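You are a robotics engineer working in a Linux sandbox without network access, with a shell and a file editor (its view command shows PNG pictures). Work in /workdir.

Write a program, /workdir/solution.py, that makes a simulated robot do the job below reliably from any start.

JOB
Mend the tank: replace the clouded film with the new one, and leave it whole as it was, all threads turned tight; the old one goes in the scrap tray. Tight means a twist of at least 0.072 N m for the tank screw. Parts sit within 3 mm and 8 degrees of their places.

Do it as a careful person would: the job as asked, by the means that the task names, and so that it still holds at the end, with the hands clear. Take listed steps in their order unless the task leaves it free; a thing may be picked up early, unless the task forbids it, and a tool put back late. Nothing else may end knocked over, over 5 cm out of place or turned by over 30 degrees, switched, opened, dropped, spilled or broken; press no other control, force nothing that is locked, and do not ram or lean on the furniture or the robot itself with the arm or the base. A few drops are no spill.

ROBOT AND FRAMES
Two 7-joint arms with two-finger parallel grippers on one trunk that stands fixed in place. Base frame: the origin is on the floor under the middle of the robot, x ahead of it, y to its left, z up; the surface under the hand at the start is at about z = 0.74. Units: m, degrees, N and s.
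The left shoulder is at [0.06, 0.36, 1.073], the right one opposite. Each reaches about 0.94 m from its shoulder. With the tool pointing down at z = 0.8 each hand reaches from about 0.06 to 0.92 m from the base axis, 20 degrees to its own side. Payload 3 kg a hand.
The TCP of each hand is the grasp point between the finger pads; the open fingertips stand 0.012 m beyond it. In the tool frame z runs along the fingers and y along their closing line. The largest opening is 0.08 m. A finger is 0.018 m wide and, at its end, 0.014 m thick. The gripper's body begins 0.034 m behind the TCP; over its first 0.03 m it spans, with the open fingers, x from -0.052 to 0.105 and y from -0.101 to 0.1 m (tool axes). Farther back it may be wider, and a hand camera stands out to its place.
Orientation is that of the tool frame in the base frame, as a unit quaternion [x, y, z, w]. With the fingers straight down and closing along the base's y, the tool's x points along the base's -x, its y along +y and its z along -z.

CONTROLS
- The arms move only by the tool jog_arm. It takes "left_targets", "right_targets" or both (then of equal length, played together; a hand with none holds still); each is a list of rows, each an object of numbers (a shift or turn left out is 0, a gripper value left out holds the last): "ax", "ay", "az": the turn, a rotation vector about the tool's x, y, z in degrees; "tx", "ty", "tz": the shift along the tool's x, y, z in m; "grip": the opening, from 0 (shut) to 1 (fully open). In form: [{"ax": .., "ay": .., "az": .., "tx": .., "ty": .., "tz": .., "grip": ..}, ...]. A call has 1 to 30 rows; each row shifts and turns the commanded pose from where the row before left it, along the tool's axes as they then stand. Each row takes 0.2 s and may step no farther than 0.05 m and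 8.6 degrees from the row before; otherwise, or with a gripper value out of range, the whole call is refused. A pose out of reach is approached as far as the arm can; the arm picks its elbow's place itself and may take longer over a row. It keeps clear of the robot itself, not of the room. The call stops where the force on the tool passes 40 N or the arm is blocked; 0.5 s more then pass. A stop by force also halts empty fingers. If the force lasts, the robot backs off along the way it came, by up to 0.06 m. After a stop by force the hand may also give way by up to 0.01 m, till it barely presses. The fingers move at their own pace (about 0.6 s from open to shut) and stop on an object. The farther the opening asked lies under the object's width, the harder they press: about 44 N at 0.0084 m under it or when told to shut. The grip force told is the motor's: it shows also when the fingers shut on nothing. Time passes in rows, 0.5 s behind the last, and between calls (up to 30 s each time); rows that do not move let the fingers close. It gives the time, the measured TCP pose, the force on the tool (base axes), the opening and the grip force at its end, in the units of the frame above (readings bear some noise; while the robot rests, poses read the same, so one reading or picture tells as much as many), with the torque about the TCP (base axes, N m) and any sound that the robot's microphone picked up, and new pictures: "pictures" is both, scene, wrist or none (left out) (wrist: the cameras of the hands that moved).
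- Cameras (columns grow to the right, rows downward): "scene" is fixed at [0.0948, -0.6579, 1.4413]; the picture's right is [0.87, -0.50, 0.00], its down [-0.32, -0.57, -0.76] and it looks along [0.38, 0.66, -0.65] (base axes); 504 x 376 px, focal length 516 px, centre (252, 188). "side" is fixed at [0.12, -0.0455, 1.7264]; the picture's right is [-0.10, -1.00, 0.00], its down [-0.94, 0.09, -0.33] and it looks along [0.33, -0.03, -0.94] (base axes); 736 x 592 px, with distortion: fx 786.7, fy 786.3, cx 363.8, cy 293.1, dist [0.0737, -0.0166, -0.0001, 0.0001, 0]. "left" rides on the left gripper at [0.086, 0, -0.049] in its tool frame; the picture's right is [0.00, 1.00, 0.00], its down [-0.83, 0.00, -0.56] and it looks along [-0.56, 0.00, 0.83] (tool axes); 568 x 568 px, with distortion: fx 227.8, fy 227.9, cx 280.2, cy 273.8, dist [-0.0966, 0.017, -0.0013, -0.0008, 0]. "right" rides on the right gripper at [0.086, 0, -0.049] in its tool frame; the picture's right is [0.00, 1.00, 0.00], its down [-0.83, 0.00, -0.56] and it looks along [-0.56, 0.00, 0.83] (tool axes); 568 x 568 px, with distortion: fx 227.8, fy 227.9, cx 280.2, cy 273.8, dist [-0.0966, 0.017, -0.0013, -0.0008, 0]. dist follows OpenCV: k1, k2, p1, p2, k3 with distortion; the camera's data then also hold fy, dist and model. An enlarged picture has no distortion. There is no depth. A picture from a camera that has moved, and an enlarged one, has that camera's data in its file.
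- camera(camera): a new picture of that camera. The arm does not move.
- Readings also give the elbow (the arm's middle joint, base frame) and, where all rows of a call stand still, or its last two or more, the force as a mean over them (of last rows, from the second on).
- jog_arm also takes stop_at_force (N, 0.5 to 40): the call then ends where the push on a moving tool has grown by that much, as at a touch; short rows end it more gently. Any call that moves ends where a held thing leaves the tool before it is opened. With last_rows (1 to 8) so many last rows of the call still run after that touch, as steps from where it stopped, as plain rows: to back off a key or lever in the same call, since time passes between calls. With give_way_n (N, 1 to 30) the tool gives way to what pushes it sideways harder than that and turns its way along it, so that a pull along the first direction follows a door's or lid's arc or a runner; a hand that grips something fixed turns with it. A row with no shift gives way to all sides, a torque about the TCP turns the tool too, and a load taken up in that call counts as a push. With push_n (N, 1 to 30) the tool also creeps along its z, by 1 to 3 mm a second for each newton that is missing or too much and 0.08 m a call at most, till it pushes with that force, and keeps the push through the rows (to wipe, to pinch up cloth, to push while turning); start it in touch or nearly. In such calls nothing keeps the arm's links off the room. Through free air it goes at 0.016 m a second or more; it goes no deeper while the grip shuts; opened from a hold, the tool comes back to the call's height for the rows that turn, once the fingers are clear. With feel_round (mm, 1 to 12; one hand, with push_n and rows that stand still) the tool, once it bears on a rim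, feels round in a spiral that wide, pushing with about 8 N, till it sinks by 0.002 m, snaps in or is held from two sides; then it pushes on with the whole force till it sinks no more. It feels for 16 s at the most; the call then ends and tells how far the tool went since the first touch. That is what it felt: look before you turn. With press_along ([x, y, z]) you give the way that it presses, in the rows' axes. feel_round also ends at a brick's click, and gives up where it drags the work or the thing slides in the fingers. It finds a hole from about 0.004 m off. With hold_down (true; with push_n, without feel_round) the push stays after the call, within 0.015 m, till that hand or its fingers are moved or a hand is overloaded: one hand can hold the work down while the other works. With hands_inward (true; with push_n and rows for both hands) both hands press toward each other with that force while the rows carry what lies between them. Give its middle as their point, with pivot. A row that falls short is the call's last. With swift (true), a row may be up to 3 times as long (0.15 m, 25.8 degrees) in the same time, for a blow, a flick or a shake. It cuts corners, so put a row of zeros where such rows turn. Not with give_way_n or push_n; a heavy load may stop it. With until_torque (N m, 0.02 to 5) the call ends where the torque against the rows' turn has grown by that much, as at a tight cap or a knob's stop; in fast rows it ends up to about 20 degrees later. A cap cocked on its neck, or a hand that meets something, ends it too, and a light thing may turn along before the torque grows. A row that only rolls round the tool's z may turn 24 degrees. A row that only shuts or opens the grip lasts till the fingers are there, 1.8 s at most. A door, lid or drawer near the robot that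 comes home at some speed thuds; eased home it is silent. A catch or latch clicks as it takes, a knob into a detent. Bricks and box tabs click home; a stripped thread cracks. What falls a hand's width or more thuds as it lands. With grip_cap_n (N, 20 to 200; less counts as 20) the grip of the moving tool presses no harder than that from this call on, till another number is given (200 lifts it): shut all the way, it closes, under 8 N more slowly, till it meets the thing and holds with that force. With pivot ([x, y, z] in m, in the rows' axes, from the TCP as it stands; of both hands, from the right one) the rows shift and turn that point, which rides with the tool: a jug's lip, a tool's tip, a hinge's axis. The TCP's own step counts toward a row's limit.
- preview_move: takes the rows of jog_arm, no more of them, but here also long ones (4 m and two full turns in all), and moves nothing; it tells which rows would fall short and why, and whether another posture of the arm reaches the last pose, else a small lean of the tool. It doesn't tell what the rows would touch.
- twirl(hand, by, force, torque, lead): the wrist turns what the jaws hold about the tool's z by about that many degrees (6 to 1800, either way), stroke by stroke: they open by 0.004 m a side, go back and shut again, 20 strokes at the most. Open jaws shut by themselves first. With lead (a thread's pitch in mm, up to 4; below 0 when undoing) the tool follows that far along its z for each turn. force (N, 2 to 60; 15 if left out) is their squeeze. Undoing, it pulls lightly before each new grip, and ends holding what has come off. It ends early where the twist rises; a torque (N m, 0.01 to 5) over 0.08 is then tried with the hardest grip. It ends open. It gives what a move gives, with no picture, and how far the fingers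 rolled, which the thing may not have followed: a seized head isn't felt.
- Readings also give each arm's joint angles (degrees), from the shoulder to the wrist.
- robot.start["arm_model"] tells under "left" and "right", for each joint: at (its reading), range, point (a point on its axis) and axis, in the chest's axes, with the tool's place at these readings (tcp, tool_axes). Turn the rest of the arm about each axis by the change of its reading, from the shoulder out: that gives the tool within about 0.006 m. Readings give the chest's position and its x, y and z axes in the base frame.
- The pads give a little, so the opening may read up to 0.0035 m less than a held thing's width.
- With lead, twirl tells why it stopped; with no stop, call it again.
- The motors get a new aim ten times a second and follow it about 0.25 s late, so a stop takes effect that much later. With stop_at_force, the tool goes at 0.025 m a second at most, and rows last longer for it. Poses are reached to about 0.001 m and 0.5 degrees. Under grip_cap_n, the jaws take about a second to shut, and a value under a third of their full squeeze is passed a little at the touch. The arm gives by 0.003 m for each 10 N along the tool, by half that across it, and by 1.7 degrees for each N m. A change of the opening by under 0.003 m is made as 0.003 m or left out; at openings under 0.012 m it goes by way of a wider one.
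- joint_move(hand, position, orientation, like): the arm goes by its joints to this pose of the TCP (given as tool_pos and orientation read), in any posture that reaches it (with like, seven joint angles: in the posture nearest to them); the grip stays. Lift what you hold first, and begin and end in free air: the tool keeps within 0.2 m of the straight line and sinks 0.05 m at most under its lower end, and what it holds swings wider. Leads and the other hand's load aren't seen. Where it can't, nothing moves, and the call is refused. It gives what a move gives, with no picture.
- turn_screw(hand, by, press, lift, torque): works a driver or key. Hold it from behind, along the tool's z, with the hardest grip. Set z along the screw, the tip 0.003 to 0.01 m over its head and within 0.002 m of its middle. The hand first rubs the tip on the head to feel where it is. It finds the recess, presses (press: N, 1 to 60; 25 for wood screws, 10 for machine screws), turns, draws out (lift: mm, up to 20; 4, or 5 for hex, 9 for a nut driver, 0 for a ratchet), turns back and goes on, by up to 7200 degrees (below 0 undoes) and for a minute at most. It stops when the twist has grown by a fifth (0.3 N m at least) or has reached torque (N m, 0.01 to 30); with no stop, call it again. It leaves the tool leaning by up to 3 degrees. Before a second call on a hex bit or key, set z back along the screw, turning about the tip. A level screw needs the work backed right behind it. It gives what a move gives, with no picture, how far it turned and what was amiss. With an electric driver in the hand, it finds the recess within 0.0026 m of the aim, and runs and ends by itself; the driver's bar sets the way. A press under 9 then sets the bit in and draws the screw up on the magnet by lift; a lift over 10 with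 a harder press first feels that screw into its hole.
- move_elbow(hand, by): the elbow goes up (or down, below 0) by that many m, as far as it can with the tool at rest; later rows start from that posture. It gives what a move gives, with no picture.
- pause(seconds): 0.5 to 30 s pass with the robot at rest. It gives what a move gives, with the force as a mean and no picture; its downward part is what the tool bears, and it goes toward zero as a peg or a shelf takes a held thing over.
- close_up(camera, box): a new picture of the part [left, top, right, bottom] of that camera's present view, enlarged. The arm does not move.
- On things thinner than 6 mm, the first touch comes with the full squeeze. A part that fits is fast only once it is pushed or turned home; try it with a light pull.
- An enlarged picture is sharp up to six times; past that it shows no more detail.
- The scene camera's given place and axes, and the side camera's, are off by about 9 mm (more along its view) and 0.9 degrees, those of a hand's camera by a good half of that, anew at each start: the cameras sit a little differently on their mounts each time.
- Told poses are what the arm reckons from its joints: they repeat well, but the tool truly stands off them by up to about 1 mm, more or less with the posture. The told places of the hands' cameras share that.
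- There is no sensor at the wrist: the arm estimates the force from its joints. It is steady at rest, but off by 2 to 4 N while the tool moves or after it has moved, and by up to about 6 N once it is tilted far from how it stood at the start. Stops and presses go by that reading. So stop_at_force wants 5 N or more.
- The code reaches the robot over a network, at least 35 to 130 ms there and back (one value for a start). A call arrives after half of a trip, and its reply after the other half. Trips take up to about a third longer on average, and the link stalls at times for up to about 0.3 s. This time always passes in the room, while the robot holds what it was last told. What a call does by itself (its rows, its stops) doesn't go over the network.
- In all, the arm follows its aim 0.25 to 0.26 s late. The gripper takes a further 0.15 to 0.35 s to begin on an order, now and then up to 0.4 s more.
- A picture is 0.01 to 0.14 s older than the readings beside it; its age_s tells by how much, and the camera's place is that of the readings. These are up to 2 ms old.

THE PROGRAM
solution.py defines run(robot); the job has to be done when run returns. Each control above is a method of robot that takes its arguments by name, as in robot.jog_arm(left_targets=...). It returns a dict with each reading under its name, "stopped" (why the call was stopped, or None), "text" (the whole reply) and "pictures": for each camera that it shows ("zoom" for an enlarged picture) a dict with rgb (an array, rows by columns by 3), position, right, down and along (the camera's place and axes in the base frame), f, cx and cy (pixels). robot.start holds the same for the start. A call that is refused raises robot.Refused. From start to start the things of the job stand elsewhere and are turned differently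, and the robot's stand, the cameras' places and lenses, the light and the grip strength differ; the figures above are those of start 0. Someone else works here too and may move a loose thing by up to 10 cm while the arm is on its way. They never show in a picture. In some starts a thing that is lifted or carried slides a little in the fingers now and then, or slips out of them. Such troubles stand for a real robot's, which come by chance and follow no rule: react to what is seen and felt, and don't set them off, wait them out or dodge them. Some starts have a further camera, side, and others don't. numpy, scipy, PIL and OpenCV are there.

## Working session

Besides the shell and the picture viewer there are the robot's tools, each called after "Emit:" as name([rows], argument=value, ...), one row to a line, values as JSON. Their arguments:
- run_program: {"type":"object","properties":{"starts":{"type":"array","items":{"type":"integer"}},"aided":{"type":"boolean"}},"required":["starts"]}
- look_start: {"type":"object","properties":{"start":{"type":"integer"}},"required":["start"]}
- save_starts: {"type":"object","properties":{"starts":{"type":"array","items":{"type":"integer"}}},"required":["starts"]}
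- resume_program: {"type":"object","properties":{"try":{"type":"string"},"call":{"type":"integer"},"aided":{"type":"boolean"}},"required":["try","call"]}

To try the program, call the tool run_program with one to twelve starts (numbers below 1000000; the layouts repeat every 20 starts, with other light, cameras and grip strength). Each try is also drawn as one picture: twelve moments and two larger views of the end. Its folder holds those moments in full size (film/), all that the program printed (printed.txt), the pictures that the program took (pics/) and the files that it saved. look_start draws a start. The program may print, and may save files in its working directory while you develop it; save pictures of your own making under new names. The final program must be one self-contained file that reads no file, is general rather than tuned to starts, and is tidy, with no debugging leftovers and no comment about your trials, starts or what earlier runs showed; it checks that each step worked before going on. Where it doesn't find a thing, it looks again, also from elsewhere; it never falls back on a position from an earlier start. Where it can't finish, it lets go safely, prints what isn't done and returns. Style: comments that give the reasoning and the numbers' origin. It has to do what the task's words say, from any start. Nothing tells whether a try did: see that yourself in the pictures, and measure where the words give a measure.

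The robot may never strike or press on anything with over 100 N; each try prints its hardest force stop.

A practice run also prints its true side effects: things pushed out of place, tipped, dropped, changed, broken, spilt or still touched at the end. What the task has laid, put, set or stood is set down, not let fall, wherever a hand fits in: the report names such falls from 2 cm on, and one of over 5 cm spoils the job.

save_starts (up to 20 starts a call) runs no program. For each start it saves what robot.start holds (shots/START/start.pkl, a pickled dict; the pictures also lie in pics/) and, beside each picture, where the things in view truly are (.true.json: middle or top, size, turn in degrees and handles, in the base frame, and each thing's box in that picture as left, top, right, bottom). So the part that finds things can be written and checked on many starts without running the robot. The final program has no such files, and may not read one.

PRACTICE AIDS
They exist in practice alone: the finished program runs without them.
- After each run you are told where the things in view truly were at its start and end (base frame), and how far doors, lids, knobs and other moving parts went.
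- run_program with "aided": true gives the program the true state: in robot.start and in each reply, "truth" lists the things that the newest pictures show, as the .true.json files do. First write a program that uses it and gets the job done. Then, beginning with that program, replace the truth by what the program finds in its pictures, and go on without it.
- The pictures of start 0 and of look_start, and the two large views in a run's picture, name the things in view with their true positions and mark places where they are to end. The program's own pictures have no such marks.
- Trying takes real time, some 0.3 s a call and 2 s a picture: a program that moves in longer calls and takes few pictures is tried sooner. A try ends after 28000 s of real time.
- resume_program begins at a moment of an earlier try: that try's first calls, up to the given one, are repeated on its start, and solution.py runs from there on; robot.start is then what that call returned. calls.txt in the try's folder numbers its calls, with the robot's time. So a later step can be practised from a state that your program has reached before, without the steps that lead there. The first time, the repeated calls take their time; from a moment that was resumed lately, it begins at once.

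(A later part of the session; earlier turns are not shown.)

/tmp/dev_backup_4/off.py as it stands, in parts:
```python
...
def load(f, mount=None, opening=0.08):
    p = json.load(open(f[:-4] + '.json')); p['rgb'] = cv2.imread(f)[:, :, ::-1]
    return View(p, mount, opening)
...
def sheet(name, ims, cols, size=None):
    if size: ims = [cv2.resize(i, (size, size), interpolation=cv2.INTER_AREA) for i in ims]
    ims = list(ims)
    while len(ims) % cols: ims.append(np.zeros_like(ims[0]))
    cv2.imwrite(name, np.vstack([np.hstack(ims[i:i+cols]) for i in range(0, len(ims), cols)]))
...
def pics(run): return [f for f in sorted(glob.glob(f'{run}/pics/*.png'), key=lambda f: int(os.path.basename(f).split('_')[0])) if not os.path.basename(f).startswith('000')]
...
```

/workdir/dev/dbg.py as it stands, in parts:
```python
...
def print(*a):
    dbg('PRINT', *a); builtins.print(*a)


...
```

```bash
cd /workdir; cat dev/p3b_screw.py dev/p4_hand.py
```

```text
# ---------------------------------------------------------------------------
# Seeing a screw.  Its frame has the origin in the middle of the head, and z toward the tip.
# ---------------------------------------------------------------------------
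def screw_outline():
    """Points of a screw's outline: depth along its axis, radius, angle from the side that faces
    the camera, whether on a rim, which end has to face the camera (1 head, -1 tip), and weight."""
    rows = []
    for degrees in range(-172, 180, 15):
        angle, away = np.radians(degrees), abs(degrees)
        rows.append((-2 * MM, 3.62 * MM, angle, 1, away > 90, 1))              # the head's top
        rows.append((-2 * MM, 2.82 * MM, angle, 1, 1, 1))                      # its recess
        rows.append((SCREW_TIP, 1.55 * MM, angle, 1, -(away > 60), 0.7))       # the stub at the tip
        if away < 135:
            rows.append((2.35 * MM, 4.2 * MM, angle, 1, -(away > 90), 0.7))    # the head's foot
        if 35 < away < 90:
            rows.append((15.9 * MM, 2.47 * MM, angle, 1, 0, 1))                # the thread's end
    for angle in (-np.pi / 2, np.pi / 2):
        rows += [(d * MM, 4.2 * MM, angle, 0, 0, 0.7) for d in (-1, 0, 1, 1.7)]
        rows += [(d * MM, 2.47 * MM, angle, 0, 0, 1) for d in np.arange(5, 15.6, 0.75)]
        rows += [(d * MM, 2.47 * MM, angle, 0, 0, -1) for d in np.arange(18, 21.1, 0.75)]      # no edge goes on here
    return np.array(rows, float)


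SCREW_OUTLINE = screw_outline()


def unit(v):
    return v / np.linalg.norm(v, axis=-1, keepdims=True)


def edge_tensor(rgb, blur):
    """A picture's squared colour gradients: xx, xy and yy."""
    root = np.sqrt(rgb + 4)
    grey = root.mean(-1, keepdims=True)
    image = cv2.GaussianBlur(grey + 2 * (root - grey), (0, 0), blur)
    gy, gx = np.multiply(np.gradient(image, axis=(0, 1)), blur, dtype=np.float32)
    return np.dstack([(gx * gx).sum(-1), (gx * gy).sum(-1), (gy * gy).sum(-1)])


def edge_along(tensor, tx, ty):
    """From -0.2 where no edge runs along the direction, to 0.8 where a strong one does."""
    xx, xy, yy = np.moveaxis(tensor, -1, 0)
    across = np.maximum(xx * ty * ty - 2 * xy * tx * ty + yy * tx * tx, 0)
    edge = np.maximum(np.sqrt(across) - np.sqrt(np.maximum(xx + yy - across, 0)), 0)
    return edge / (edge + 0.35) - 0.2


def screw_scores(view, tensor, heads, axes):
    """How well screws at these places and with these axes match the picture's edges."""
    depth, radius, angle, rim, end, weight = SCREW_OUTLINE.T
    sight = unit(view.eye[:3, 3] - heads)
    side = unit(np.cross(axes, sight))
    frame = np.stack([axes, np.cross(side, axes), side], 1)
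    points = heads[:, None] + np.column_stack([depth, radius * np.cos(angle), radius * np.sin(angle)]) @ frame
    along = np.column_stack([1 - rim, -rim * np.sin(angle), rim * np.cos(angle)]) @ frame
    u = view.project(points)
    tangent = np.moveaxis(unit(view.project(points + 0.1 * MM * along) - u + 1e-9), -1, 0)
    edge = edge_along(cv2.remap(tensor, u.astype(np.float32), None, cv2.INTER_LINEAR), *tangent)
    shown = (end == 0) | (end * (axes * sight).sum(1)[:, None] < -0.1)
    return (edge * shown) @ weight / 100


def fit_screw(view, heads, axes, slack):
    """The screw that best matches a close-up, from many guesses: its head, axis and score.

    Every round tries random changes and drops the worse half of the guesses.  The distance
    from the camera shows only in the screw's size; `slack` (m) is how far off it may be."""
    random = np.random.default_rng(0)
    eye = view.eye[:3, 3]
    distance = np.linalg.norm(heads.mean(0) - eye)
    sight = unit(heads.mean(0) - eye)
    for stride, tries in ((1, 1), (1, 6), (1, 12), (0.8, 25), (0.6, 50), (0.45, 100), (0.3, 150), (0.2, 150), (0.1, 150)):
        tensor = edge_tensor(view.rgb, view.focal[0] / distance * (0.08 + 0.25 * stride) * MM)
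        noise = stride * random.normal(size=(len(heads), tries, 7))
        noise[:, 0] = 0
        heads = (heads[:, None] + 0.35 * MM * noise[..., :3] + slack * noise[..., 6:] * sight).reshape(-1, 3)
        axes = unit(axes[:, None] + np.radians(3) * noise[..., 3:6]).reshape(-1, 3)
        scores = screw_scores(view, tensor, heads, axes)
        merit = (scores - 0.004 * ((np.linalg.norm(heads - eye, axis=1) - distance) / slack) ** 2).reshape(-1, tries)
        best = merit.argmax(1) + tries * np.arange(len(merit))
        best = best[np.argsort(-merit.max(1))[:max(len(merit) // 2, 4)]]
        heads, axes, score = heads[best], axes[best], scores[best[0]]
    return heads[0], axes[0], score


def held_screw(view):
    """The pose in the hand of a screw held by its head, which can swing about the closing line; or None."""
    x, swing = (a.ravel() for a in np.meshgrid(np.arange(-6, 6.1, 0.75) * MM, np.radians(np.arange(-100, 101, 8))))
    heads = carry(view.tool, np.column_stack([x, 0 * x, 0 * x + HEAD_IN_HAND]))
    axes = np.column_stack([np.sin(swing), 0 * x, np.cos(swing)]) @ view.tool[:3, :3].T
    head, axis, score = fit_screw(view, heads, axes, 1.5 * MM)
    x, y, z = axis @ view.tool[:3, :3]
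    held = pose(carry(inv(view.tool), head), Rotation.from_euler('xy', (-np.arcsin(y), np.arctan2(x, z))).as_matrix())
    dbg_screw(view, head, axis, score, held)  #DBG
    return held if score > 0.25 else None                  # true fits score 0.35 to 0.65
# ---------------------------------------------------------------------------
# A hand: moving, gripping and looking
# ---------------------------------------------------------------------------
GOOD_FIT = 0.65                          # true fits find 0.75 to 1 of the edges, false ones under 0.55


class Trouble(Exception):
    """A step could not be finished."""


class Hand:
    """Rows add up on the commanded pose, which the robot doesn't tell: `aim` keeps track of it."""

    def __init__(self, robot, side):
        self.robot, self.side = robot, side
        self.inward = -1 if side == 'left' else 1      # the sign of y toward the other hand
        self.lens = robot.start['pictures'].get(side)  # the last whole picture, for its lens data
        self.mount = np.eye(4)
        self.reply = robot.start
        self.aim = self.pose

    def reading(self, name):
        return np.array(self.reply[f'{self.side}_{name}'], float)

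    @property
    def pose(self):
        return pose(self.reading('tool_pos'), Rotation.from_quat(self.reading('orientation')).as_matrix())

    @property
    def opening(self):
        return float(self.reading('opening'))

    def yaw(self, M):
        """The hand's turn about the vertical, counted the way round that the wrist can go.

        The last joint's range is centred on a turn of about 70 degrees toward the other hand."""
        return 70 * self.inward + wrap(heading(pose(R=M[:3, :3] @ DOWN)) - 70 * self.inward)

    def line(self, start, end, step=0.04, turn=8.0, pivot=(0, 0, 0)):
        """Poses from start to end, at most `step` m and `turn` degrees apart.

        The point `pivot` of the tool frame goes straight."""
        yaws = self.yaw(start), self.yaw(end)
        leans = [rot('z', -y) @ M[:3, :3] for y, M in zip(yaws, (start, end))]
        swing = Rotation.from_matrix(leans[0].T @ leans[1]).as_rotvec()
        origin, shift = carry(start, pivot), carry(end, pivot) - carry(start, pivot)
        degrees = abs(yaws[1] - yaws[0]) + np.degrees(np.linalg.norm(swing))
        length = np.linalg.norm(shift) + np.radians(degrees) * np.linalg.norm(pivot)
        count = int(max(length / step, degrees / turn) + 0.999) or 1
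        turns = [rot('z', yaws[0] + s * (yaws[1] - yaws[0])) @ leans[0] @ Rotation.from_rotvec(s * swing).as_matrix()
                 for s in np.arange(1, count + 1) / count]
        return [pose(origin + (i + 1) / count * shift - R @ pivot, R) for i, R in enumerate(turns)]

    def rows(self, steps):
        """Rows for a list of steps: poses to pass through, and openings (m) to wait for."""
        rows, last = [], self.aim
        for step in steps:
            if np.ndim(step):
                change = inv(last) @ step
                numbers = [*change[:3, 3], *Rotation.from_matrix(change[:3, :3]).as_rotvec(degrees=True)]
                rows.append({k: round(float(n), 7) for k, n in zip(('tx', 'ty', 'tz', 'ax', 'ay', 'az'), numbers)
                             if abs(n) > 1e-7})
                last = step
            else:
                rows.append({'grip': step / 0.08})
        return rows, last

    def run(self, steps, **options):
        """Play the steps.  Returns whether they ran to their end."""
        for first in range(0, len(steps), 30):
            rows, last = self.rows(steps[first:first + 30])
            self.reply = self.robot.jog_arm(**{f'{self.side}_targets': rows}, **options)
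            self.aim = last
            dbg_move(self, rows, options)  #DBG
            if self.reply['stopped'] or self.off_aim(12 * MM, 4):
                self.aim = self.pose
                return False
        return True

    def off_aim(self, distance, degrees):
        return (np.linalg.norm(self.pose[:3, 3] - self.aim[:3, 3]) > distance
                or angle_between(self.pose, self.aim) > degrees)

    def go(self, *poses, step=0.04, pivot=(0, 0, 0), **options):
        """Move along straight lines through the poses.  Returns whether the hand got there."""
        ends = [self.aim, *poses]
        return self.run([M for a, b in zip(ends, ends[1:]) for M in self.line(a, b, step, pivot=pivot)],
                        **options)

    def fly(self, *poses, **options):
        """A move through free air.  There the hand is where it is told to be, within the joints'
        friction of about 0.5 mm, so each arrival refines the reckoning of the commanded pose."""
        arrived = self.go(*poses, **options)
        if arrived and self.off_aim(1.5 * MM, 0.7):
            self.aim = self.pose
            arrived = self.go(poses[-1], **options)
        change = inv(self.aim) @ self.pose
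        self.aim = self.aim @ nudge(0.3 * np.r_[change[:3, 3], Rotation.from_matrix(change[:3, :3]).as_rotvec()])
        return arrived

    def travel(self, end, height):
        """Up to `height`, across, and down to the end pose."""
        way = [raised(M, max(0.0, height - M[2, 3])) for M in (self.aim, end)]
        if not self.fly(*way, end):
            raise Trouble(f'the {self.side} hand could not get to {np.round(end[:3, 3], 2)}')

    def reach(self, G):
        """Go down gently to a grip.  A touch within 2 mm of it is only the fingertips meeting the bottom."""
        return self.go(G, step=4 * MM, stop_at_force=8) or np.linalg.norm(self.pose[:3, 3] - G[:3, 3]) < 2 * MM

    def grip(self, opening):
        self.run([opening])
        return self.opening

    @staticmethod
    def holds(width, opening):
        """Whether shut fingers have a thing of that width; the pads give by about 0.7 mm."""
        return abs(opening - width + 0.7 * MM) < 2 * MM

    def let_go(self, gape):
        """Lower what the fingers may still hold until it rests, open them and rise."""
        if self.reading('grasp_force') > 10 and self.opening > 2 * MM:
            self.go(raised(self.aim, BOARD_Z + TIP - self.aim[2, 3]), step=3 * MM, stop_at_force=7)
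        self.grip(gape)
        self.fly(raised(self.aim, 40 * MM))

    def rest(self, y):
        """Out of the other hand's way, 0.4 m to this hand's side of the work at y."""
        self.travel(upright((0.38, y - 0.4 * self.inward, 1.05)), 0.95)

    def view(self, points=None):
        """A picture from the hand's camera, enlarged to the given points as far as it shows them."""
        self.reply = self.robot.pause(seconds=0.5)     # the picture may be older than the reading
        if points is not None and self.lens:
            whole = View(self.lens, self.mount)
            whole.told = self.pose @ CAMERA
            size = whole.rgb.shape[0] - 1
            u = np.clip(whole.project(points), 0, size)
            half = max(np.ptp(u, axis=0).max() / 2 + 25, 48)       # sharp up to six times
            if half < 0.4 * size:
                middle = np.clip((u.min(0) + u.max(0)) / 2, half, size - half)
                box = [int(n) for n in (*(middle - half), *(middle + half))]
                reply = self.robot.close_up(camera=self.side, box=box)
                dbg_pic(self, reply)  #DBG
                return View(reply['pictures']['zoom'], self.mount, self.opening)
        reply = self.robot.camera(camera=self.side)
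        dbg_pic(self, reply)  #DBG
        self.lens = reply['pictures'][self.side]
        return View(self.lens, self.mount, self.opening)

    def see(self, part, M, off=5 * MM, resting=False):
        """The pose of a part that should be within `off` of M, or None if it isn't seen there."""
        view = self.view(carry(M, part.points))
        found, share = part.fit(view, M, off, resting)
        dbg_fit(view, part, M, found, share)  #DBG
        return found if share > GOOD_FIT else None
```

```bash
cd /workdir; cat dev/p5_job.py
```

```text
# ---------------------------------------------------------------------------
# The job
# ---------------------------------------------------------------------------
STROKE = (-180, 20)                      # the left hand's yaw at the two ends of a stroke on a screw
MID_STROKE = -80
SCREW_GAPE = 15 * MM                     # the fingers' opening between strokes
CLEAR_Z = BODY_TOP + PIN_H + 4 * MM      # a part carried with its foot this high clears the pins and tabs
RING_UP = FILM_H + RING_H                # the ring's top face over the body's
FED = SCREW_TIP - HEAD_H / 2 - THREAD    # the tip's depth in the ring when it stands on its thread
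TIGHT = 0.072                            # N m, as the job asks
# Where a screw's tip is tried, in steps along the tool's x and y.  The camera tells y better than x.
TAPS = sorted(((x, y, 0) for x in range(-2, 3) for y in (-1, 0, 1)), key=lambda t: np.hypot(0.7 * t[0], t[1]))
IN_HAND = pose((0, 0, HEAD_IN_HAND))
ATTEMPTS = 6


class Job:
    def __init__(self, robot):
        self.left, self.right = Hand(robot, 'left'), Hand(robot, 'right')
        self.tank = None                 # the body's top face, as last seen
        self.ring = None                 # the ring's top face, on the tank or off it
        self.strip = None
        self.head_z = {}                 # the TCP's height when it touches each screw's head, screwed home

    # -- finding -------------------------------------------------------------
    def find_tank(self):
        hand = self.left
        self.right.rest(0.0)
        for x, y in ((0.42, 0.3), (0.42, 0.12), (0.55, 0.3)):
            hand.travel(upright((x, y, 1.06)), 1.06)
            for M in RING.spot(hand.view()):
                self.tank = facing(M, pose(R=rot('z', 90)))
                return
        raise Trouble('no tank is in sight')

    def calibrate(self, hand):
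        """Find the camera's true mount by looking at the ring from six sides, 0.14 m off."""
        s = hand.inward
        for _ in range(3):
            ring = raised(self.tank, RING_UP)
            middle = ring[:3, 3]
            hand.mount, views, poses = np.eye(4), [], []
            for R in (rot('z', -20 * s), rot('z', 60 * s), rot('z', 130 * s), rot('z', 90 * s) @ rot('y', 18),
                      rot('x', 20 * s), rot('y', -15)):
                hand.fly(pose(middle - R @ DOWN @ (0, 0, 0.14), R @ DOWN))
                view = hand.view(carry(ring, corners(HALF_L + 0.015, HALF_W + 0.015)) if views else None)
                guesses = [ring] + [facing(M, ring) for M in RING.spot(view)]
                M, share = max((RING.fit(view, guess, 20 * MM) for guess in guesses), key=lambda fit: fit[1])
                dbg_fit(view, RING, ring, M, share)  #DBG
                if share > GOOD_FIT + 0.1:
                    views.append(view)
                    poses.append(M)
                    hand.mount, ring, spread = solve_mount(views, poses)
                    middle = ring[:3, 3]
            if len(views) >= 4:
                dbg('CAL', hand.side, len(views), 'mount', vec(hand.mount), 'ring', vec(ring), 'spread %.2f' % (spread * 1000))  #DBG
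                if spread < 0.6 * MM:                      # sound fits agree within 0.3 mm
                    self.ring, self.tank = ring, raised(level(ring), -RING_UP)
                    return
            hand.rest(self.tank[1, 3])
            self.find_tank()
        raise Trouble(f'the {hand.side} camera does not show the clamp ring clearly')

    def search(self, hand, part, near):
        """Look for a part from several places around the point `near`."""
        for shift in ((0, 0, 0), (-0.08, -0.08 * hand.inward, 0.06), (-0.08, 0.08 * hand.inward, 0.06)):
            hand.travel(upright(np.array([*near[:2], 0.97]) + shift), 0.95)
            for rough in part.spot(hand.view()):
                view = hand.view(carry(rough, corners(0.125, 0.085)))
                for lean in [(0, 0)] + [(12, 0), (-12, 0), (0, 8), (0, -8)] * bool(part.grips):
                    M, share = part.fit(view, rough @ pose(R=rot('xy', lean)), 14 * MM)
                    dbg_fit(view, part, rough, M, share)  #DBG
                    if share > GOOD_FIT + 0.1:
                        return M
        raise Trouble(f'the {part.name} is nowhere in sight')

    def locate(self, hand, part, M):
        """The pose of a part that should be at M: as seen from here, or else after a search."""
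        found = hand.see(part, M)
        return facing(self.search(hand, part, M[:3, 3]), M) if found is None else found

    # -- moving parts --------------------------------------------------------
    def awkwardness(self, hand, G):
        """How ill a hand pose suits the arm and the room; each term is 1 where it starts to matter."""
        roll = abs(hand.yaw(G) - 70 * hand.inward) / 160
        reach = (np.linalg.norm(G[:2, 3] - (0.06, -0.36 * hand.inward)) - 0.74) / 0.03
        gripper = carry(G, [(0.105, 0, -0.05), (0, 0.1, -0.05), (0, -0.1, -0.05)])
        leaflet = (gripper[:, 0].max() - self.tank[0, 3] - 0.11) / 0.02
        beside = (np.abs(carry(inv(self.tank), G[:3, 3])[:2]) - (HALF_L, HALF_W)).max()
        tank = (0.04 - beside) / 0.005 if G[2, 3] < self.tank[2, 3] + TIP else 0
        return roll ** 2 + max(reach, 0) + max(leaflet, 0) + max(tank, 0)

    def choose_grip(self, hand, part, M, rank):
        """The part's pose (of its two) and the grip: the easiest, or the next one after it."""
        choices = [(P, grip) for P in (M, M @ HALF_TURN) for grip in part.grips]
        if part is OLD_FILM:
            # The tab on the right, or in the tray the far one, away from the screwdriver.
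            choices.sort(key=lambda c: (c[0] @ c[1])[:2, 3] @ (-3, 1))
        else:
            choices.sort(key=lambda c: self.awkwardness(hand, c[0] @ c[1]))
        dbg('GRIPS', [(round(hand.yaw(P @ g)), round(self.awkwardness(hand, P @ g), 2)) for P, g in choices])  #DBG
        return choices[rank % 2]

    def pick_up(self, hand, part, M, grip):
        """Take a part that lies at M, and lift it clear.  Returns its pose in the hand."""
        hand.grip(part.gape)
        hand.travel(raised(M @ grip, 25 * MM), CLEAR_Z + 50 * MM)
        M = hand.see(part, M)
        if M is None:
            raise Trouble(f'the {part.name} is no longer where it was')
        G = (level(M) if tilt(M) < 1 else M) @ grip
        hand.fly(G @ pose((0, 0, -14 * MM)))
        if not hand.reach(G):
            raise Trouble(f'the fingers met something on their way to the {part.name}')
        if not hand.holds(part.width, hand.grip(0)):
            raise Trouble(f'the fingers missed the {part.name}')
        # The free end may sag, so the lift is checked by eye before the part goes sideways.
        held = inv(grip)
        for _ in range(3):
            foot = carry(hand.pose @ held, corners(z=-part.thickness))[:, 2].min()
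            self.hold_on(hand, part, hand.go(raised(hand.aim, max(CLEAR_Z - foot, 5 * MM)), step=4 * MM, stop_at_force=15))
            held = self.in_hand(hand, part, held)
            if part is RING and angle_between(held, inv(grip)) > 2.5:
                break                                      # a screw still has a thread
            if carry(hand.pose @ held, corners(z=-part.thickness))[:, 2].min() > CLEAR_Z - 3 * MM:
                return held
        raise Trouble(f'the {part.name} does not come up freely')

    @staticmethod
    def hold_on(hand, part, moved):
        if not moved or hand.opening < part.width - 2.7 * MM:
            raise Trouble(f'the {part.name} slipped or was held back')

    @staticmethod
    def in_hand(hand, part, held):
        """The part's pose in the hand, which was `held` before it could slide."""
        for off in (5 * MM, 15 * MM):
            M = hand.see(part, hand.pose @ held, off)
            if M is not None:
                dbg('HELD', part.name, vec(inv(held) @ inv(hand.pose) @ M))  #DBG
                return inv(hand.pose) @ M
        raise Trouble(f'the {part.name} is not seen in the hand')

    def put_down(self, hand, part, held, goal):
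        """Carry the part over the goal, see how it sits in the fingers now, and lower it.

        If it comes to rest too high, as on a pin, it is lifted and tried a little to the side."""
        height = CLEAR_Z + part.thickness - goal[2, 3]
        self.hold_on(hand, part, hand.fly(raised(goal, height) @ inv(held), step=0.025, pivot=held[:3, 3]))
        for shift in ((0, 0, 0), (0, 0, 0), (0, 1, 0), (0, -1, 0), (1, 0, 0), (-1, 0, 0)):
            held = self.in_hand(hand, part, held)
            down = goal @ pose(np.multiply(shift, 0.8 * MM)) @ inv(held)
            self.hold_on(hand, part, hand.fly(raised(down, min(height, 20 * MM)), step=0.015))
            dbg('AIM', part.name, vec(inv(goal) @ hand.pose @ held))  #DBG
            landed = hand.go(raised(down, -0.5 * MM), step=2 * MM, stop_at_force=8)
            M = hand.see(part, hand.pose @ held)
            dbg('LANDED', part.name, landed, None if M is None else vec(inv(goal) @ M))  #DBG
            if M is not None and carry(M, corners())[:, 2].max() < goal[2, 3] + 4 * MM:
                hand.grip(part.gape)
                hand.fly(raised(hand.aim, 25 * MM))
                return
            self.hold_on(hand, part, hand.go(raised(down, height), step=4 * MM))
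        raise Trouble(f'the {part.name} does not go down')

    def move(self, hand, part, M, find_goal, is_home):
        """Move a part that lies at M.  `find_goal` gives its goal for its pose and the chosen grip."""
        for attempt in range(ATTEMPTS):
            try:
                M, grip = self.choose_grip(hand, part, M, attempt // 3)
                goal = find_goal(M, grip, attempt)
                held = self.pick_up(hand, part, M, grip)
                self.put_down(hand, part, held, goal)
                M = goal
            except Trouble as trouble:
                print(f'{trouble}; looking again')
                hand.let_go(part.gape)
            M = self.locate(hand, part, M)
            if is_home(M):
                return M
        raise Trouble(f'the {part.name} did not get to its place')

    def over_tank(self, M):
        return np.linalg.norm(M[:2, 3] - self.tank[:2, 3]) < 0.09

    def measure_tank(self, part, height, hand_pose):
        """See the tank from where the hand will hold the next part, so that the arm's errors cancel."""
        hand = self.left
        M = raised(self.tank, height)
        for _ in range(3):
            hand.travel(raised(M @ hand_pose, 25 * MM), CLEAR_Z + 50 * MM)
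            found = hand.see(part, M)
            if found is not None:
                self.tank = raised(level(found), -height)
                return
            M = level(facing(self.search(hand, part, M[:3, 3]), M))
        raise Trouble(f'the {part.name} is not seen from close by')

    def sits(self, M, height):
        seat = raised(self.tank, height)
        dbg('SITS', vec(inv(seat) @ facing(M, seat)))  #DBG
        return gap(facing(M, seat), seat) < 3 * MM

    # -- screws --------------------------------------------------------------
    def over_hole(self, part, M, xy):
        """Bring the left hand over a hole of a part that lies at about M.  Returns its pose as seen from there."""
        hand = self.left
        for _ in range(3):
            above = upright(carry(M, (*xy, TIP + 30 * MM)), MID_STROKE)
            hand.travel(above, above[2, 3])
            found = hand.see(part, M, resting=True)
            if found is not None:
                return found
            M = facing(self.search(hand, part, M[:3, 3]), M)
        raise Trouble(f'the {part.name} is not seen from close by')

    def over_screw(self, i):
        """Bring the left hand over a screw hole of the ring.  Returns the middle of its mouth."""
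        self.ring = self.over_hole(RING, self.ring, SCREW_XY[i])
        return carry(self.ring, (*SCREW_XY[i], 0))

    def touch_head(self, spot, rise):
        """The TCP's height with the shut fingers on a screw's head, which stands about `rise` proud."""
        hand = self.left
        top = upright(spot + (0, 0, TIP + HEAD_H + rise), MID_STROKE)
        above = raised(top, 6 * MM)
        # Aiming 2.5 mm too low makes the arm give way with about 8 N.
        hand.run(hand.line(hand.aim, above) + [0.0] + hand.line(above, raised(top, -2.5 * MM), step=2 * MM))
        while hand.pose[2, 3] < hand.aim[2, 3] + 1.2 * MM and hand.aim[2, 3] > spot[2] + TIP - 2 * MM:
            hand.go(raised(hand.aim, -2 * MM), step=2 * MM)
        z = hand.pose[2, 3]
        hand.run(hand.line(hand.aim, above) + [SCREW_GAPE])
        return z

    def rise(self, i, spot, expected):
        """How far a screw stands above where it was when home, to about 0.2 mm."""
        rise = self.touch_head(spot, expected) - self.head_z[i]
        dbg('RISE', i, '%.2f (expected %.2f)' % (rise * 1000, expected * 1000))  #DBG
        return rise

    def at_head(self, i, spot, yaw):
        """The hand's pose around a screw's head, the fingertips 1.2 mm over the ring."""
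        return upright((*spot[:2], self.head_z[i] - HEAD_H + 1.2 * MM), yaw)

    def regrip(self, low):
        """Steps that let go of a head, roll back clear of the ring, and take the head again at `low`."""
        hand = self.left
        high = raised(low, 6 * MM)
        here = upright(high[:3, 3], hand.yaw(hand.aim))
        return ([SCREW_GAPE] + hand.line(hand.aim, here) + hand.line(here, high, turn=24)
                + hand.line(high, low, step=3 * MM) + [0.0])

    def leave_screw(self):
        hand = self.left
        here = upright(hand.aim[:3, 3] + (0, 0, 14 * MM), hand.yaw(hand.aim))
        hand.run([SCREW_GAPE] + hand.line(hand.aim, here) + hand.line(here, upright(here[:3, 3], MID_STROKE), turn=24))

    def turn_screw(self, i, spot, turns):
        """Turn a screw by its head, stroke by stroke; above 0 drives it in."""
        hand = self.left
        start, end = STROKE if turns < 0 else STROKE[::-1]
        count = int(360 * abs(turns) / abs(end - start) + 0.99)
        low, turned = (self.at_head(i, spot, yaw) for yaw in (start, start - 360 * turns / count))
        for _ in range(count):
            if not hand.run(self.regrip(low) + hand.line(low, turned, turn=20)) or not hand.holds(HEAD_D, hand.opening):
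                raise Trouble('the fingers lost the screw')
        self.leave_screw()

    def undo_screw(self, i):
        spot = self.over_screw(i)
        if i not in self.head_z:
            self.head_z[i] = self.touch_head(spot, 0)
            dbg('HEAD', i, 'z', self.head_z[i], 'vs vision %.2f' % ((self.head_z[i] - spot[2] - TIP - HEAD_H) * 1000))  #DBG
            rise = 0
        else:
            rise = self.rise(i, spot, THREAD / 2)
        # A free screw rises no more, so the turning is proved by touch just short of that.
        if rise < 2.5 * MM:
            self.turn_screw(i, spot, -(3.1 * MM - rise) / PITCH)
            rise = self.rise(i, spot, 3.1 * MM)
        if rise < 2.5 * MM:
            raise Trouble('a screw does not come loose')
        self.turn_screw(i, spot, -max(THREAD - rise, 0) / PITCH - 0.7)

    def loosen_screw(self, i):
        self.turn_screw(i, self.over_screw(i), -1)

    def take_screw(self, mouth, depth):
        """Lift a screw that stands in a hole, its tip `depth` under the mouth."""
        hand = self.left
        G = upright(mouth + (0, 0, SCREW_TIP + HEAD_IN_HAND - depth), MID_STROKE)
        hand.grip(SCREW_GAPE)
        hand.fly(raised(G, 12 * MM))
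        if not hand.reach(G) or not hand.holds(HEAD_D, hand.grip(0)):
            raise Trouble('the fingers missed a screw')
        self.carry_screw(raised(G, depth + 5 * MM), step=4 * MM)

    def keep_screw(self):
        if not self.left.holds(HEAD_D, self.left.opening):
            raise Trouble('a screw slipped')

    def carry_screw(self, *poses, **options):
        arrived = self.left.go(*poses, **options)
        self.keep_screw()
        if not arrived:
            raise Trouble('a screw was held back')

    def see_screw(self):
        hand = self.left
        held = held_screw(hand.view(carry(hand.pose, [(0, 0, HEAD_IN_HAND), (0, 0, 20 * MM)])))
        if held is None:
            raise Trouble('a screw is not seen in the fingers')
        return held

    def feed_screw(self, mouth, depth):
        """Carry the held screw to a hole, and feed it in until it stands on the bottom, `depth` down."""
        hand = self.left
        hole = upright(mouth + (0, 0, SCREW_TIP), MID_STROKE)          # a screw with its tip in the mouth
        over = raised(hole, 5 * MM) @ inv(IN_HAND)
        height = max(over[2, 3], hand.aim[2, 3]) + 12 * MM             # over the other screws' heads
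        self.carry_screw(*(raised(M, height - M[2, 3]) for M in (hand.aim, over)), over, step=0.025)

        def press(place, start, end):
            """How deep the tip gets; the arm gives way with 3 N a millimetre."""
            hand.go(*(raised(place, -z) @ inv(held) for z in (start, end)), step=2 * MM)
            self.keep_screw()
            dbg('TAP', tap, 'aim %.1f' % (end * 1000), 'got %.2f' % ((hole[2, 3] - (hand.pose @ held)[2, 3]) * 1000))  #DBG
            return hole[2, 3] - (hand.pose @ held)[2, 3]
        for tap in TAPS:
            held = self.see_screw()
            if tilt(held) > 15:
                raise Trouble('a screw has swung in the fingers')
            place = hole @ pose(np.multiply(tap, 1.1 * MM))
            # A tip that meets the rim either stops the hand or swings aside.
            if press(place, -3 * MM, 3 * MM) > 1.4 * MM and angle_between(self.see_screw(), held) < 7:
                break
            self.carry_screw(raised(hand.aim, 8 * MM), step=4 * MM)
        else:
            raise Trouble('a screw does not go into its hole')
        # On through the film, whose hole may lie a little aside.  A screw that is let fall the last
        # bit can bounce out again, so it is held until it stands on the bottom.
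        for tap in TAPS:
            if press(place @ pose(np.multiply(tap, 0.7 * MM)), 6.5 * MM, depth + 1.5 * MM) > depth - 1.2 * MM:
                break
        else:
            raise Trouble('a screw does not go down')
        hand.grip(SCREW_GAPE)
        hand.fly(raised(hand.aim, 20 * MM))

    def over_socket(self, i):
        self.strip = self.over_hole(STRIP, self.strip, SOCKET_XY[i])
        return carry(self.strip, (*SOCKET_XY[i], 0))

    def stow_screw(self, i):
        """From the parked ring, where it stands on the board, to the strip."""
        mouth = self.over_socket(i)
        self.take_screw(self.over_screw(i), RING_H)
        self.feed_screw(mouth, STRIP_H)

    def return_screw(self, i):
        """From the strip to the ring on the tank."""
        mouth = self.over_screw(i)
        self.take_screw(self.over_socket(i), STRIP_H)
        self.feed_screw(mouth, FED)

    def start_screw(self, i):
        """Drive a screw in to about 0.6 mm short of home, so that the ring can still settle."""
        spot = self.over_screw(i)
        rise = self.rise(i, spot, THREAD)
        if rise < -1.5 * MM:
            raise Trouble('a screw is missing')
        if rise > 1.5 * MM:
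            self.turn_screw(i, spot, min(rise - 0.5 * MM, 2.65 * MM) / PITCH)
            if self.rise(i, spot, 1 * MM) > 1.5 * MM:
                raise Trouble('a screw does not take its thread')

    def tighten_screw(self, i):
        """Turn a screw home, prove the twist at the wrist, and go on until the pads slip."""
        hand = self.left
        spot = self.over_screw(i)
        self.turn_screw(i, spot, max(self.rise(i, spot, 0.5 * MM), 0) / PITCH + 0.4)
        if abs(self.rise(i, spot, 0)) > 0.5 * MM:
            raise Trouble('a screw is not home')
        hand.run(self.regrip(self.at_head(i, spot, MID_STROKE)))
        squeeze = hand.reading('grasp_force')
        hand.reply = hand.robot.twirl(hand=hand.side, by=360, force=60, torque=TIGHT, lead=PITCH / MM)
        hand.aim = hand.pose
        reason = hand.reply['stopped']
        dbg('TORQUE', i, reason, hand.reply['fingers rolled'], 'squeeze', squeeze)  #DBG
        self.leave_screw()
        # The pads slip at 0.1 to 0.2 N m, by the grip's strength; that adds a safe margin.
        self.turn_screw(i, spot, 0.6)
        if squeeze < 28:
            self.twist_down(i, spot)
        if 'torque' not in (reason or ''):
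            raise Trouble('a screw is not tight yet')

    def twist_down(self, i, spot):
        """Twist the shut fingertips on a head under 30 N, which gives more than a weak grip does."""
        hand = self.left
        top = upright((*spot[:2], self.head_z[i] - 1 * MM), MID_STROKE + 30)
        above = raised(top, 8 * MM)
        hand.run(hand.line(hand.aim, above) + [0.0] + hand.line(above, top, step=2 * MM))
        hand.run([top] * 8 + hand.line(top, upright(top[:3, 3], MID_STROKE - 30), turn=6), push_n=30)
        hand.aim = hand.pose
        hand.fly(raised(hand.aim, 15 * MM))
        self.leave_screw()

    def each_screw(self, step):
        """Do a step for every screw, crosswise; one that fails doesn't keep the others from it."""
        failed = None
        for i in range(len(SCREW_XY)):
            for attempt in range(ATTEMPTS):
                try:
                    step(i)
                    break
                except Trouble as trouble:
                    print(f'{trouble}; trying again')
                    self.left.let_go(SCREW_GAPE)
                    if attempt == ATTEMPTS - 1:
                        failed = trouble
        if failed:
            raise failed

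    # -- the steps -----------------------------------------------------------
    def get_ready(self):
        self.find_tank()
        self.left.rest(self.tank[1, 3])
        self.calibrate(self.right)
        self.right.rest(self.tank[1, 3])
        self.calibrate(self.left)

    def undo_screws(self):
        self.each_screw(self.undo_screw)

    def park_ring(self):
        """The loose screws hang in the ring and come along; on the board they stand up in it."""
        self.tank = raised(level(self.ring), -RING_UP)
        spot = self.tank @ pose((-0.02, 0.145, 0))
        spot[2, 3] = BOARD_Z + RING_H

        def find_goal(M, grip, attempt):
            if attempt and self.sits(M, RING_UP):
                self.each_screw(self.loosen_screw)
            return spot
        self.ring = facing(self.move(self.left, RING, self.ring, find_goal,
                                     lambda M: gap(facing(M, spot), spot) < 15 * MM), spot)

    def scrap_old_film(self):
        hand = self.right
        self.left.rest(self.tank[1, 3])
        tray = self.tank @ pose((-0.2, 0.03, 0))

        def find_goal(*_):
            nonlocal tray
            tray = level(facing(self.search(hand, TRAY, tray[:3, 3]), HALF_TURN))
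            return tray @ pose((3 * MM, 0, TRAY_FLOOR + FILM_H - TRAY_H))

        def is_home(M):
            find_goal()
            inside = carry(inv(tray) @ M, corners(TAB_X, HALF_W))
            return (np.abs(inside[:, :2]) < TRAY_HALF).all() and inside[:, 2].max() < -8 * MM
        self.move(hand, OLD_FILM, raised(self.tank, FILM_H), find_goal, is_home)
        hand.rest(self.tank[1, 3])

    def fit_new_film(self):
        hand = self.left

        def find_goal(M, grip, attempt):
            if not self.over_tank(M):
                hand.grip(NEW_FILM.gape)
                self.measure_tank(BODY, 0, raised(grip, FILM_H))
            return raised(self.tank, FILM_H)
        film = self.search(hand, NEW_FILM, self.tank[:3, 3] + (-0.05, 0.22, 0))
        self.move(hand, NEW_FILM, film, find_goal, lambda M: self.sits(M, FILM_H))

    def stow_screws(self):
        """Screws that hang in the ring would land on the film and be pushed out, so they wait in the strip."""
        self.left.grip(0.08)
        self.strip = facing(self.search(self.left, STRIP, self.tank[:3, 3] + (-0.15, 0.2, 0)), self.tank)
        self.each_screw(self.stow_screw)

    def refit_ring(self):
        def find_goal(M, grip, attempt):
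            if not self.over_tank(M):
                self.measure_tank(NEW_FILM, FILM_H, raised(grip, RING_H))
            return raised(self.tank, RING_UP)
        self.ring = facing(self.move(self.left, RING, self.ring, find_goal, lambda M: self.sits(M, RING_UP)), self.tank)

    def return_screws(self):
        self.each_screw(self.return_screw)

    def start_screws(self):
        self.each_screw(self.start_screw)

    def tighten_screws(self):
        self.each_screw(self.tighten_screw)

    def clear_hands(self):
        for hand in (self.left, self.right):
            if hand.reading('grasp_force') > 10:
                hand.let_go(hand.opening + 8 * MM)
            hand.rest(0.0 if self.tank is None else self.tank[1, 3])


def run(robot):
    robot = Counted(robot)  #DBG
    job = Job(robot)
    steps = [(job.get_ready, 'find the tank'), (job.undo_screws, 'undo the screws'),
             (job.park_ring, 'take the clamp ring off'), (job.scrap_old_film, 'put the clouded film in the tray'),
             (job.fit_new_film, 'fit the new film'), (job.stow_screws, 'take the screws out of the ring'),
             (job.refit_ring, 'put the clamp ring back'), (job.return_screws, 'put the screws back'),
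             (job.start_screws, 'drive the screws in'), (job.tighten_screws, 'tighten the screws')]
    for i, (step, _) in enumerate(steps):
        dbg('STEP', _); save(job, step.__name__)  #DBG
        try:
            step()
        except (Trouble, robot.Refused) as trouble:
            print(f'Stopped: {trouble}. Not done: {", ".join(name for _, name in steps[i:])}.')
            break
    else:
        print('The tank is mended.')
    try:
        job.clear_hands()
    except (Trouble, robot.Refused) as trouble:
        print(f'The hands may not be clear: {trouble}.')
```

```bash
cd /workdir; cat dev/off.py dev/t15.py dev/xlib.py dev/x13.py dev/mkstate.py; cat L T S; ls runs/031_start25 runs/031_start25/pics | head -80; nproc
```

```text
import json, glob, sys, time, os
for f in ('p1_geom','p2_fit','p3_find','p3b_screw'):
    if os.path.exists(f'/workdir/dev/{f}.py'): exec(open(f'/workdir/dev/{f}.py').read())
np.set_printoptions(precision=2, suppress=True, linewidth=200)
def load(f, mount=None, opening=0.08):
    p = json.load(open(f[:-4] + '.json')); p['rgb'] = cv2.imread(f)[:, :, ::-1]
    return View(p, mount, opening)
def truths(s):
    th = {}
    for f in glob.glob(f'/workdir/shots/{s % 20}/pics/*.true.json'):
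        for t in json.load(open(f))['things']:
            if 'centre' in t: th[t['name']] = t
    return th
def draw(v, model, M, k=1):
    im = cv2.resize(np.ascontiguousarray(v.rgb[:, :, ::-1].astype(np.uint8)), None, fx=k, fy=k, interpolation=cv2.INTER_CUBIC)
    rows = np.array(model.rows); P = carry(M, rows[:, :3])
    sight = carry(inv(M), v.eye[:3, 3]) - rows[:, :3]
    f1, f2 = (sight * rows[:, 6:9]).sum(1) > 0, (sight * rows[:, 9:12]).sum(1) > 0
    use = ((f1 != f2) if model.hue else (f1 | f2)) & v.shows(P)
    for u in (v.project(P[use]) + .5) * k - .5: cv2.circle(im, tuple(np.round(u * 16).astype(int)), 12, (0, 255, 255), -1, cv2.LINE_AA, 4)
    return im
def sheet(name, ims, cols, size=None):
    if size: ims = [cv2.resize(i, (size, size), interpolation=cv2.INTER_AREA) for i in ims]
    ims = list(ims)
    while len(ims) % cols: ims.append(np.zeros_like(ims[0]))
    cv2.imwrite(name, np.vstack([np.hstack(ims[i:i+cols]) for i in range(0, len(ims), cols)]))
def vec(M): return np.r_[M[:3, 3] * 1000, Rotation.from_matrix(M[:3, :3]).as_rotvec(degrees=True)]

import pickle
def pics(run): return [f for f in sorted(glob.glob(f'{run}/pics/*.png'), key=lambda f: int(os.path.basename(f).split('_')[0])) if not os.path.basename(f).startswith('000')]
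def fits(run):
    out = []; P = pics(run)
    for k, d in enumerate(pickle.load(open(f'{run}/fits.pkl', 'rb'))):
        d['file'] = P[d.get('index', k + 1)]
        d['view'] = load(d['file'], d['mount'], d['opening']); out.append(d)
    return out
exec(open('/workdir/dev/off.py').read())
def shots(run):
    P = pics(run); out = []
    for d in pickle.load(open(f'{run}/shots.pkl', 'rb')):
        d['view'] = load(P[d['index']], d['mount'], d['opening']); out.append(d)
    return out
if __name__ == '__main__':
    D = shots('runs/031_start25')
    for d in D:
        if d['tag'] == 'sweep': print([(t['centre'], t['yaw'], t['tilt']) for t in d['truth']], d['view'].rgb.shape)
    sheet('v/a.png', [d['view'].rgb[:, :, ::-1].astype(np.uint8) for d in D if d['tag'] == 'sweep'] + [d['view'].rgb[:, :, ::-1].astype(np.uint8) for d in D if d['tag'] != 'sweep'][:4], 4, 460)

def peek(job, spot, tag):
    """picture of a screw standing in a hole; logs truth"""
    hand = job.left
    v = hand.view([spot + (0, 0, 0.0), spot + (0, 0, 0.014)])
    dbg('PEEK', tag)
    cv2.imwrite('peek_%03d.jpg' % _N['call'], v.rgb[:, :, ::-1].astype(np.uint8))
    return v
_SHOTS = []
def keep(v, tag, **kw):
    tr = [t for t in _N.get('raw', []) if t['name'] == 'tank screw']
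    _SHOTS.append(dict(index=_N['pic'] - 1, call=_N['call'], tag=tag, mount=v.mount, opening=v.opening, truth=tr, **kw)); pickle.dump(_SHOTS, open('shots.pkl', 'wb'))
def hole_shot(job, mouth, tag):
    keep(job.left.view([mouth, mouth + (0, 0, 12 * MM)]), tag, mouth=mouth)

def sweep(job):
    hand = job.left; hand.grip(0.08)
    for dx in (-0.15, 0.01):
        for dy in (0.2, 0.0):
            c = job.tank[:3, 3] + (dx, dy, 0); c[2] = 0.752
            hand.travel(upright((c[0] + 0.05, c[1], 0.91), 0), 0.91)
            keep(hand.view(c + corners(0.09, 0.11)), 'sweep', centre=c, tank=job.tank)

def run(robot):
    job = resumed(robot); hand = job.left
    rnd = np.random.default_rng(_N['call'])
    hand.view()
    for i, rel in enumerate([(-0.12, 0.13), (0.0, 0.02), (-0.15, 0.22), (-0.068, 0.03)]):
        mouth = job.over_screw(i); hole_shot(job, mouth, 'ring empty')
        mouth = job.over_socket(i); hole_shot(job, mouth, 'strip full')
        job.take_screw(mouth, STRIP_H)
        if i < 2:
            job.feed_screw(job.over_screw(i), FED)
            mouth = job.over_socket(i); hole_shot(job, mouth, 'strip empty')
            mouth = job.over_screw(i); hole_shot(job, mouth, 'ring full')
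            job.take_screw(mouth, FED)
        p = job.tank[:3, 3] + (*rel, 0); p[2] = 0.825
        hand.travel(upright(p, rnd.uniform(-150, 0)), 0.828)
        hand.grip(0.03)
    sweep(job)
# states of earlier tries, as literals, keyed by the left hand's told position at that call
exec(open('/workdir/dev/off.py').read())
out = []
for run in sys.argv[1:]:
    st = pickle.load(open(run if run.endswith('.pkl') else run + '/state.pkl', 'rb'))
    if run.startswith('runs/011'):
        D = fits(run); ms = []
        for ds in (D[6:12], D[:6]):
            F = [fit_edges([d['view']], frame_edges(), d['found'], 2.5 * MM, (2 * MM, 1))[0] for d in ds]
            ms.append(calibrate([d['view'] for d in ds], F)[0])
        st['mounts'] = tuple(ms); st['ring'] = level(st['ring']); st['ring'][2, 3] = 0.786; st['tank'] = raised(st['ring'], -0.011)
    out.append(st); print('#', run, 'call', st['call'])
print('from numpy import array, float64')
np.set_printoptions(precision=7)
print('STATES =', repr(out).replace('np.float64', 'float64'))
print('''
def resumed(robot):
    robot = Counted(robot); job = Job(robot)
    st = min(STATES, key=lambda s: np.linalg.norm(s['aims'][0][:3, 3] - robot.start['left_tool_pos']) + np.linalg.norm(s['aims'][1][:3, 3] - robot.start['right_tool_pos']))
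    for k, v in st.items():
        if k not in ('mounts', 'aims', 'call', 'lens'): setattr(job, k, v)
    job.left.mount, job.right.mount = st['mounts']; job.left.aim, job.right.aim = st['aims']; _N['call'] = st['call']
    return job
''')
#!/bin/bash
# L run from to [width]: log lines of calls from..to
awk -v a=$2 -v b=$3 '{n=substr($1,2)+0; if(n>=a && n<=b) print}' runs/$1/log.txt | sed -E "s/ +/ /g; s/\[ /[/g; s/ \]/]/g; s/'//g" | cut -c1-${4:-260}
#!/bin/bash
# T run from to [width]: compact log with screws' truth only
./L $1 $2 $3 700 | grep -vE " fit " | sed -E 's/head \[[^]]*\] axis \[[^]]*\] //; s/paint.*//; s/M \[[^]]*\] //; s/J7 [-0-9.]* //; s/\((film|bluecl|clouded),[^)]*\),?//g; s/tanksc,//g; s/\{stops so far.*//; s/ \(the readings.*//; s/; the commanded.*//' | grep -v "truth \[\]" | cut -c1-${4:-240}
#!/bin/bash
# S run from-step-regex [width]: key lines only
grep -E "STEP|TAP|PRINT|RISE|HELD|AIM|LANDED|SITS|SCREW|stopped|GRIPS" runs/$1/log.txt | sed -E "s/ +/ /g; s/\[ /[/g; s/ \]/]/g; s/'//g" | awk -v a="$2" -v b="$3" '$0 ~ "STEP " a {on=1} b != "" && $0 ~ "STEP " b {on=0} on' | sed -E 's/head \[[^]]*\] axis \[[^]]*\] //; s/err \[[^]]*\] //; s/M \[[^]]*\] //' | cut -c1-${4:-200}
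runs/031_start25:
calls.txt
film
film.png
fit_344_clamp_ring.jpg
fit_349_screw_strip.jpg
fit_359_clamp_ring.jpg
fit_362_screw.jpg
fit_365_screw.jpg
fit_371_screw_strip.jpg
fit_376_clamp_ring.jpg
fit_388_clamp_ring.jpg
fit_393_screw_strip.jpg
fit_403_clamp_ring.jpg
fit_406_screw.jpg
fit_409_screw.jpg
fit_415_screw_strip.jpg
fit_420_clamp_ring.jpg
fit_432_clamp_ring.jpg
fit_437_screw_strip.jpg
fit_449_clamp_ring.jpg
fit_454_screw_strip.jpg
fits.pkl
log.txt
pics
printed.txt
shots.pkl
solution.py

runs/031_start25/pics:
386_zoom.json
386_zoom.png
388_left.json
388_left.png
391_zoom.json
391_zoom.png
393_zoom.json
393_zoom.png
396_zoom.json
396_zoom.png
398_zoom.json
398_zoom.png
406_zoom.json
406_zoom.png
409_zoom.json
409_zoom.png
413_zoom.json
413_zoom.png
419_zoom.json
419_zoom.png
421_zoom.json
421_zoom.png
424_zoom.json
424_zoom.png
426_zoom.json
426_zoom.png
436_left.json
436_left.png
438_zoom.json
438_zoom.png
442_zoom.json
442_zoom.png
444_zoom.json
444_zoom.png
452_left.json
452_left.png
455_zoom.json
455_zoom.png
458_zoom.json
458_zoom.png
464_zoom.json
464_zoom.png
466_zoom.json
466_zoom.png
469_left.json
469_left.png
471_zoom.json
471_zoom.png
482_zoom.json
482_zoom.png
2
```

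```bash
cd /workdir; cat > dev/t15.py <<'EOF'
exec(open('/workdir/dev/off.py').read())
def shots(run, shift=1):
    P = pics(run); out = []
    for d in pickle.load(open(f'{run}/shots.pkl', 'rb')):
        d['view'] = load(P[d['index'] + shift], d['mount'], d['opening']); out.append(d)
    return out
if __name__ == '__main__':
    D = shots('runs/031_start25')
    for d in D:
        print(d['tag'], [(t['centre'], t['yaw'], t['tilt']) for t in d['truth']] if d['tag'] == 'sweep' else '', d['view'].rgb.shape)
    sheet('v/a.png', [d['view'].rgb[:, :, ::-1].astype(np.uint8) for d in D if d['tag'] == 'sweep'] + [d['view'].rgb[:, :, ::-1].astype(np.uint8) for d in D if d['tag'] != 'sweep'][:4], 4, 460)
EOF
python dev/t15.py
```

```text
ring empty  (568, 568, 3)
strip full  (568, 568, 3)
strip empty  (568, 568, 3)
ring full  (568, 568, 3)
ring empty  (568, 568, 3)
strip full  (568, 568, 3)
strip empty  (568, 568, 3)
ring full  (568, 568, 3)
ring empty  (568, 568, 3)
strip full  (568, 568, 3)
ring empty  (568, 568, 3)
strip full  (568, 568, 3)
sweep [([0.408, 0.156, 0.758], 131.0, 0), ([0.461, 0.056, 0.758], -5.0, 0), ([0.377, 0.231, 0.752], -1.0, 81), ([0.53, 0.047, 0.786], 0.0, 0)] (568, 568, 3)
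sweep [([0.408, 0.156, 0.758], 131.0, 0), ([0.461, 0.056, 0.758], -5.0, 0), ([0.377, 0.231, 0.752], -1.0, 81), ([0.53, 0.047, 0.786], 0.0, 0)] (568, 568, 3)
sweep [([0.408, 0.156, 0.758], 131.0, 0), ([0.461, 0.056, 0.758], -5.0, 0), ([0.377, 0.231, 0.752], -1.0, 81), ([0.53, 0.047, 0.786], 0.0, 0)] (568, 568, 3)
sweep [([0.408, 0.156, 0.758], 131.0, 0), ([0.461, 0.056, 0.758], -5.0, 0), ([0.377, 0.231, 0.752], -1.0, 81), ([0.53, 0.047, 0.786], 0.0, 0)] (568, 568, 3)
```

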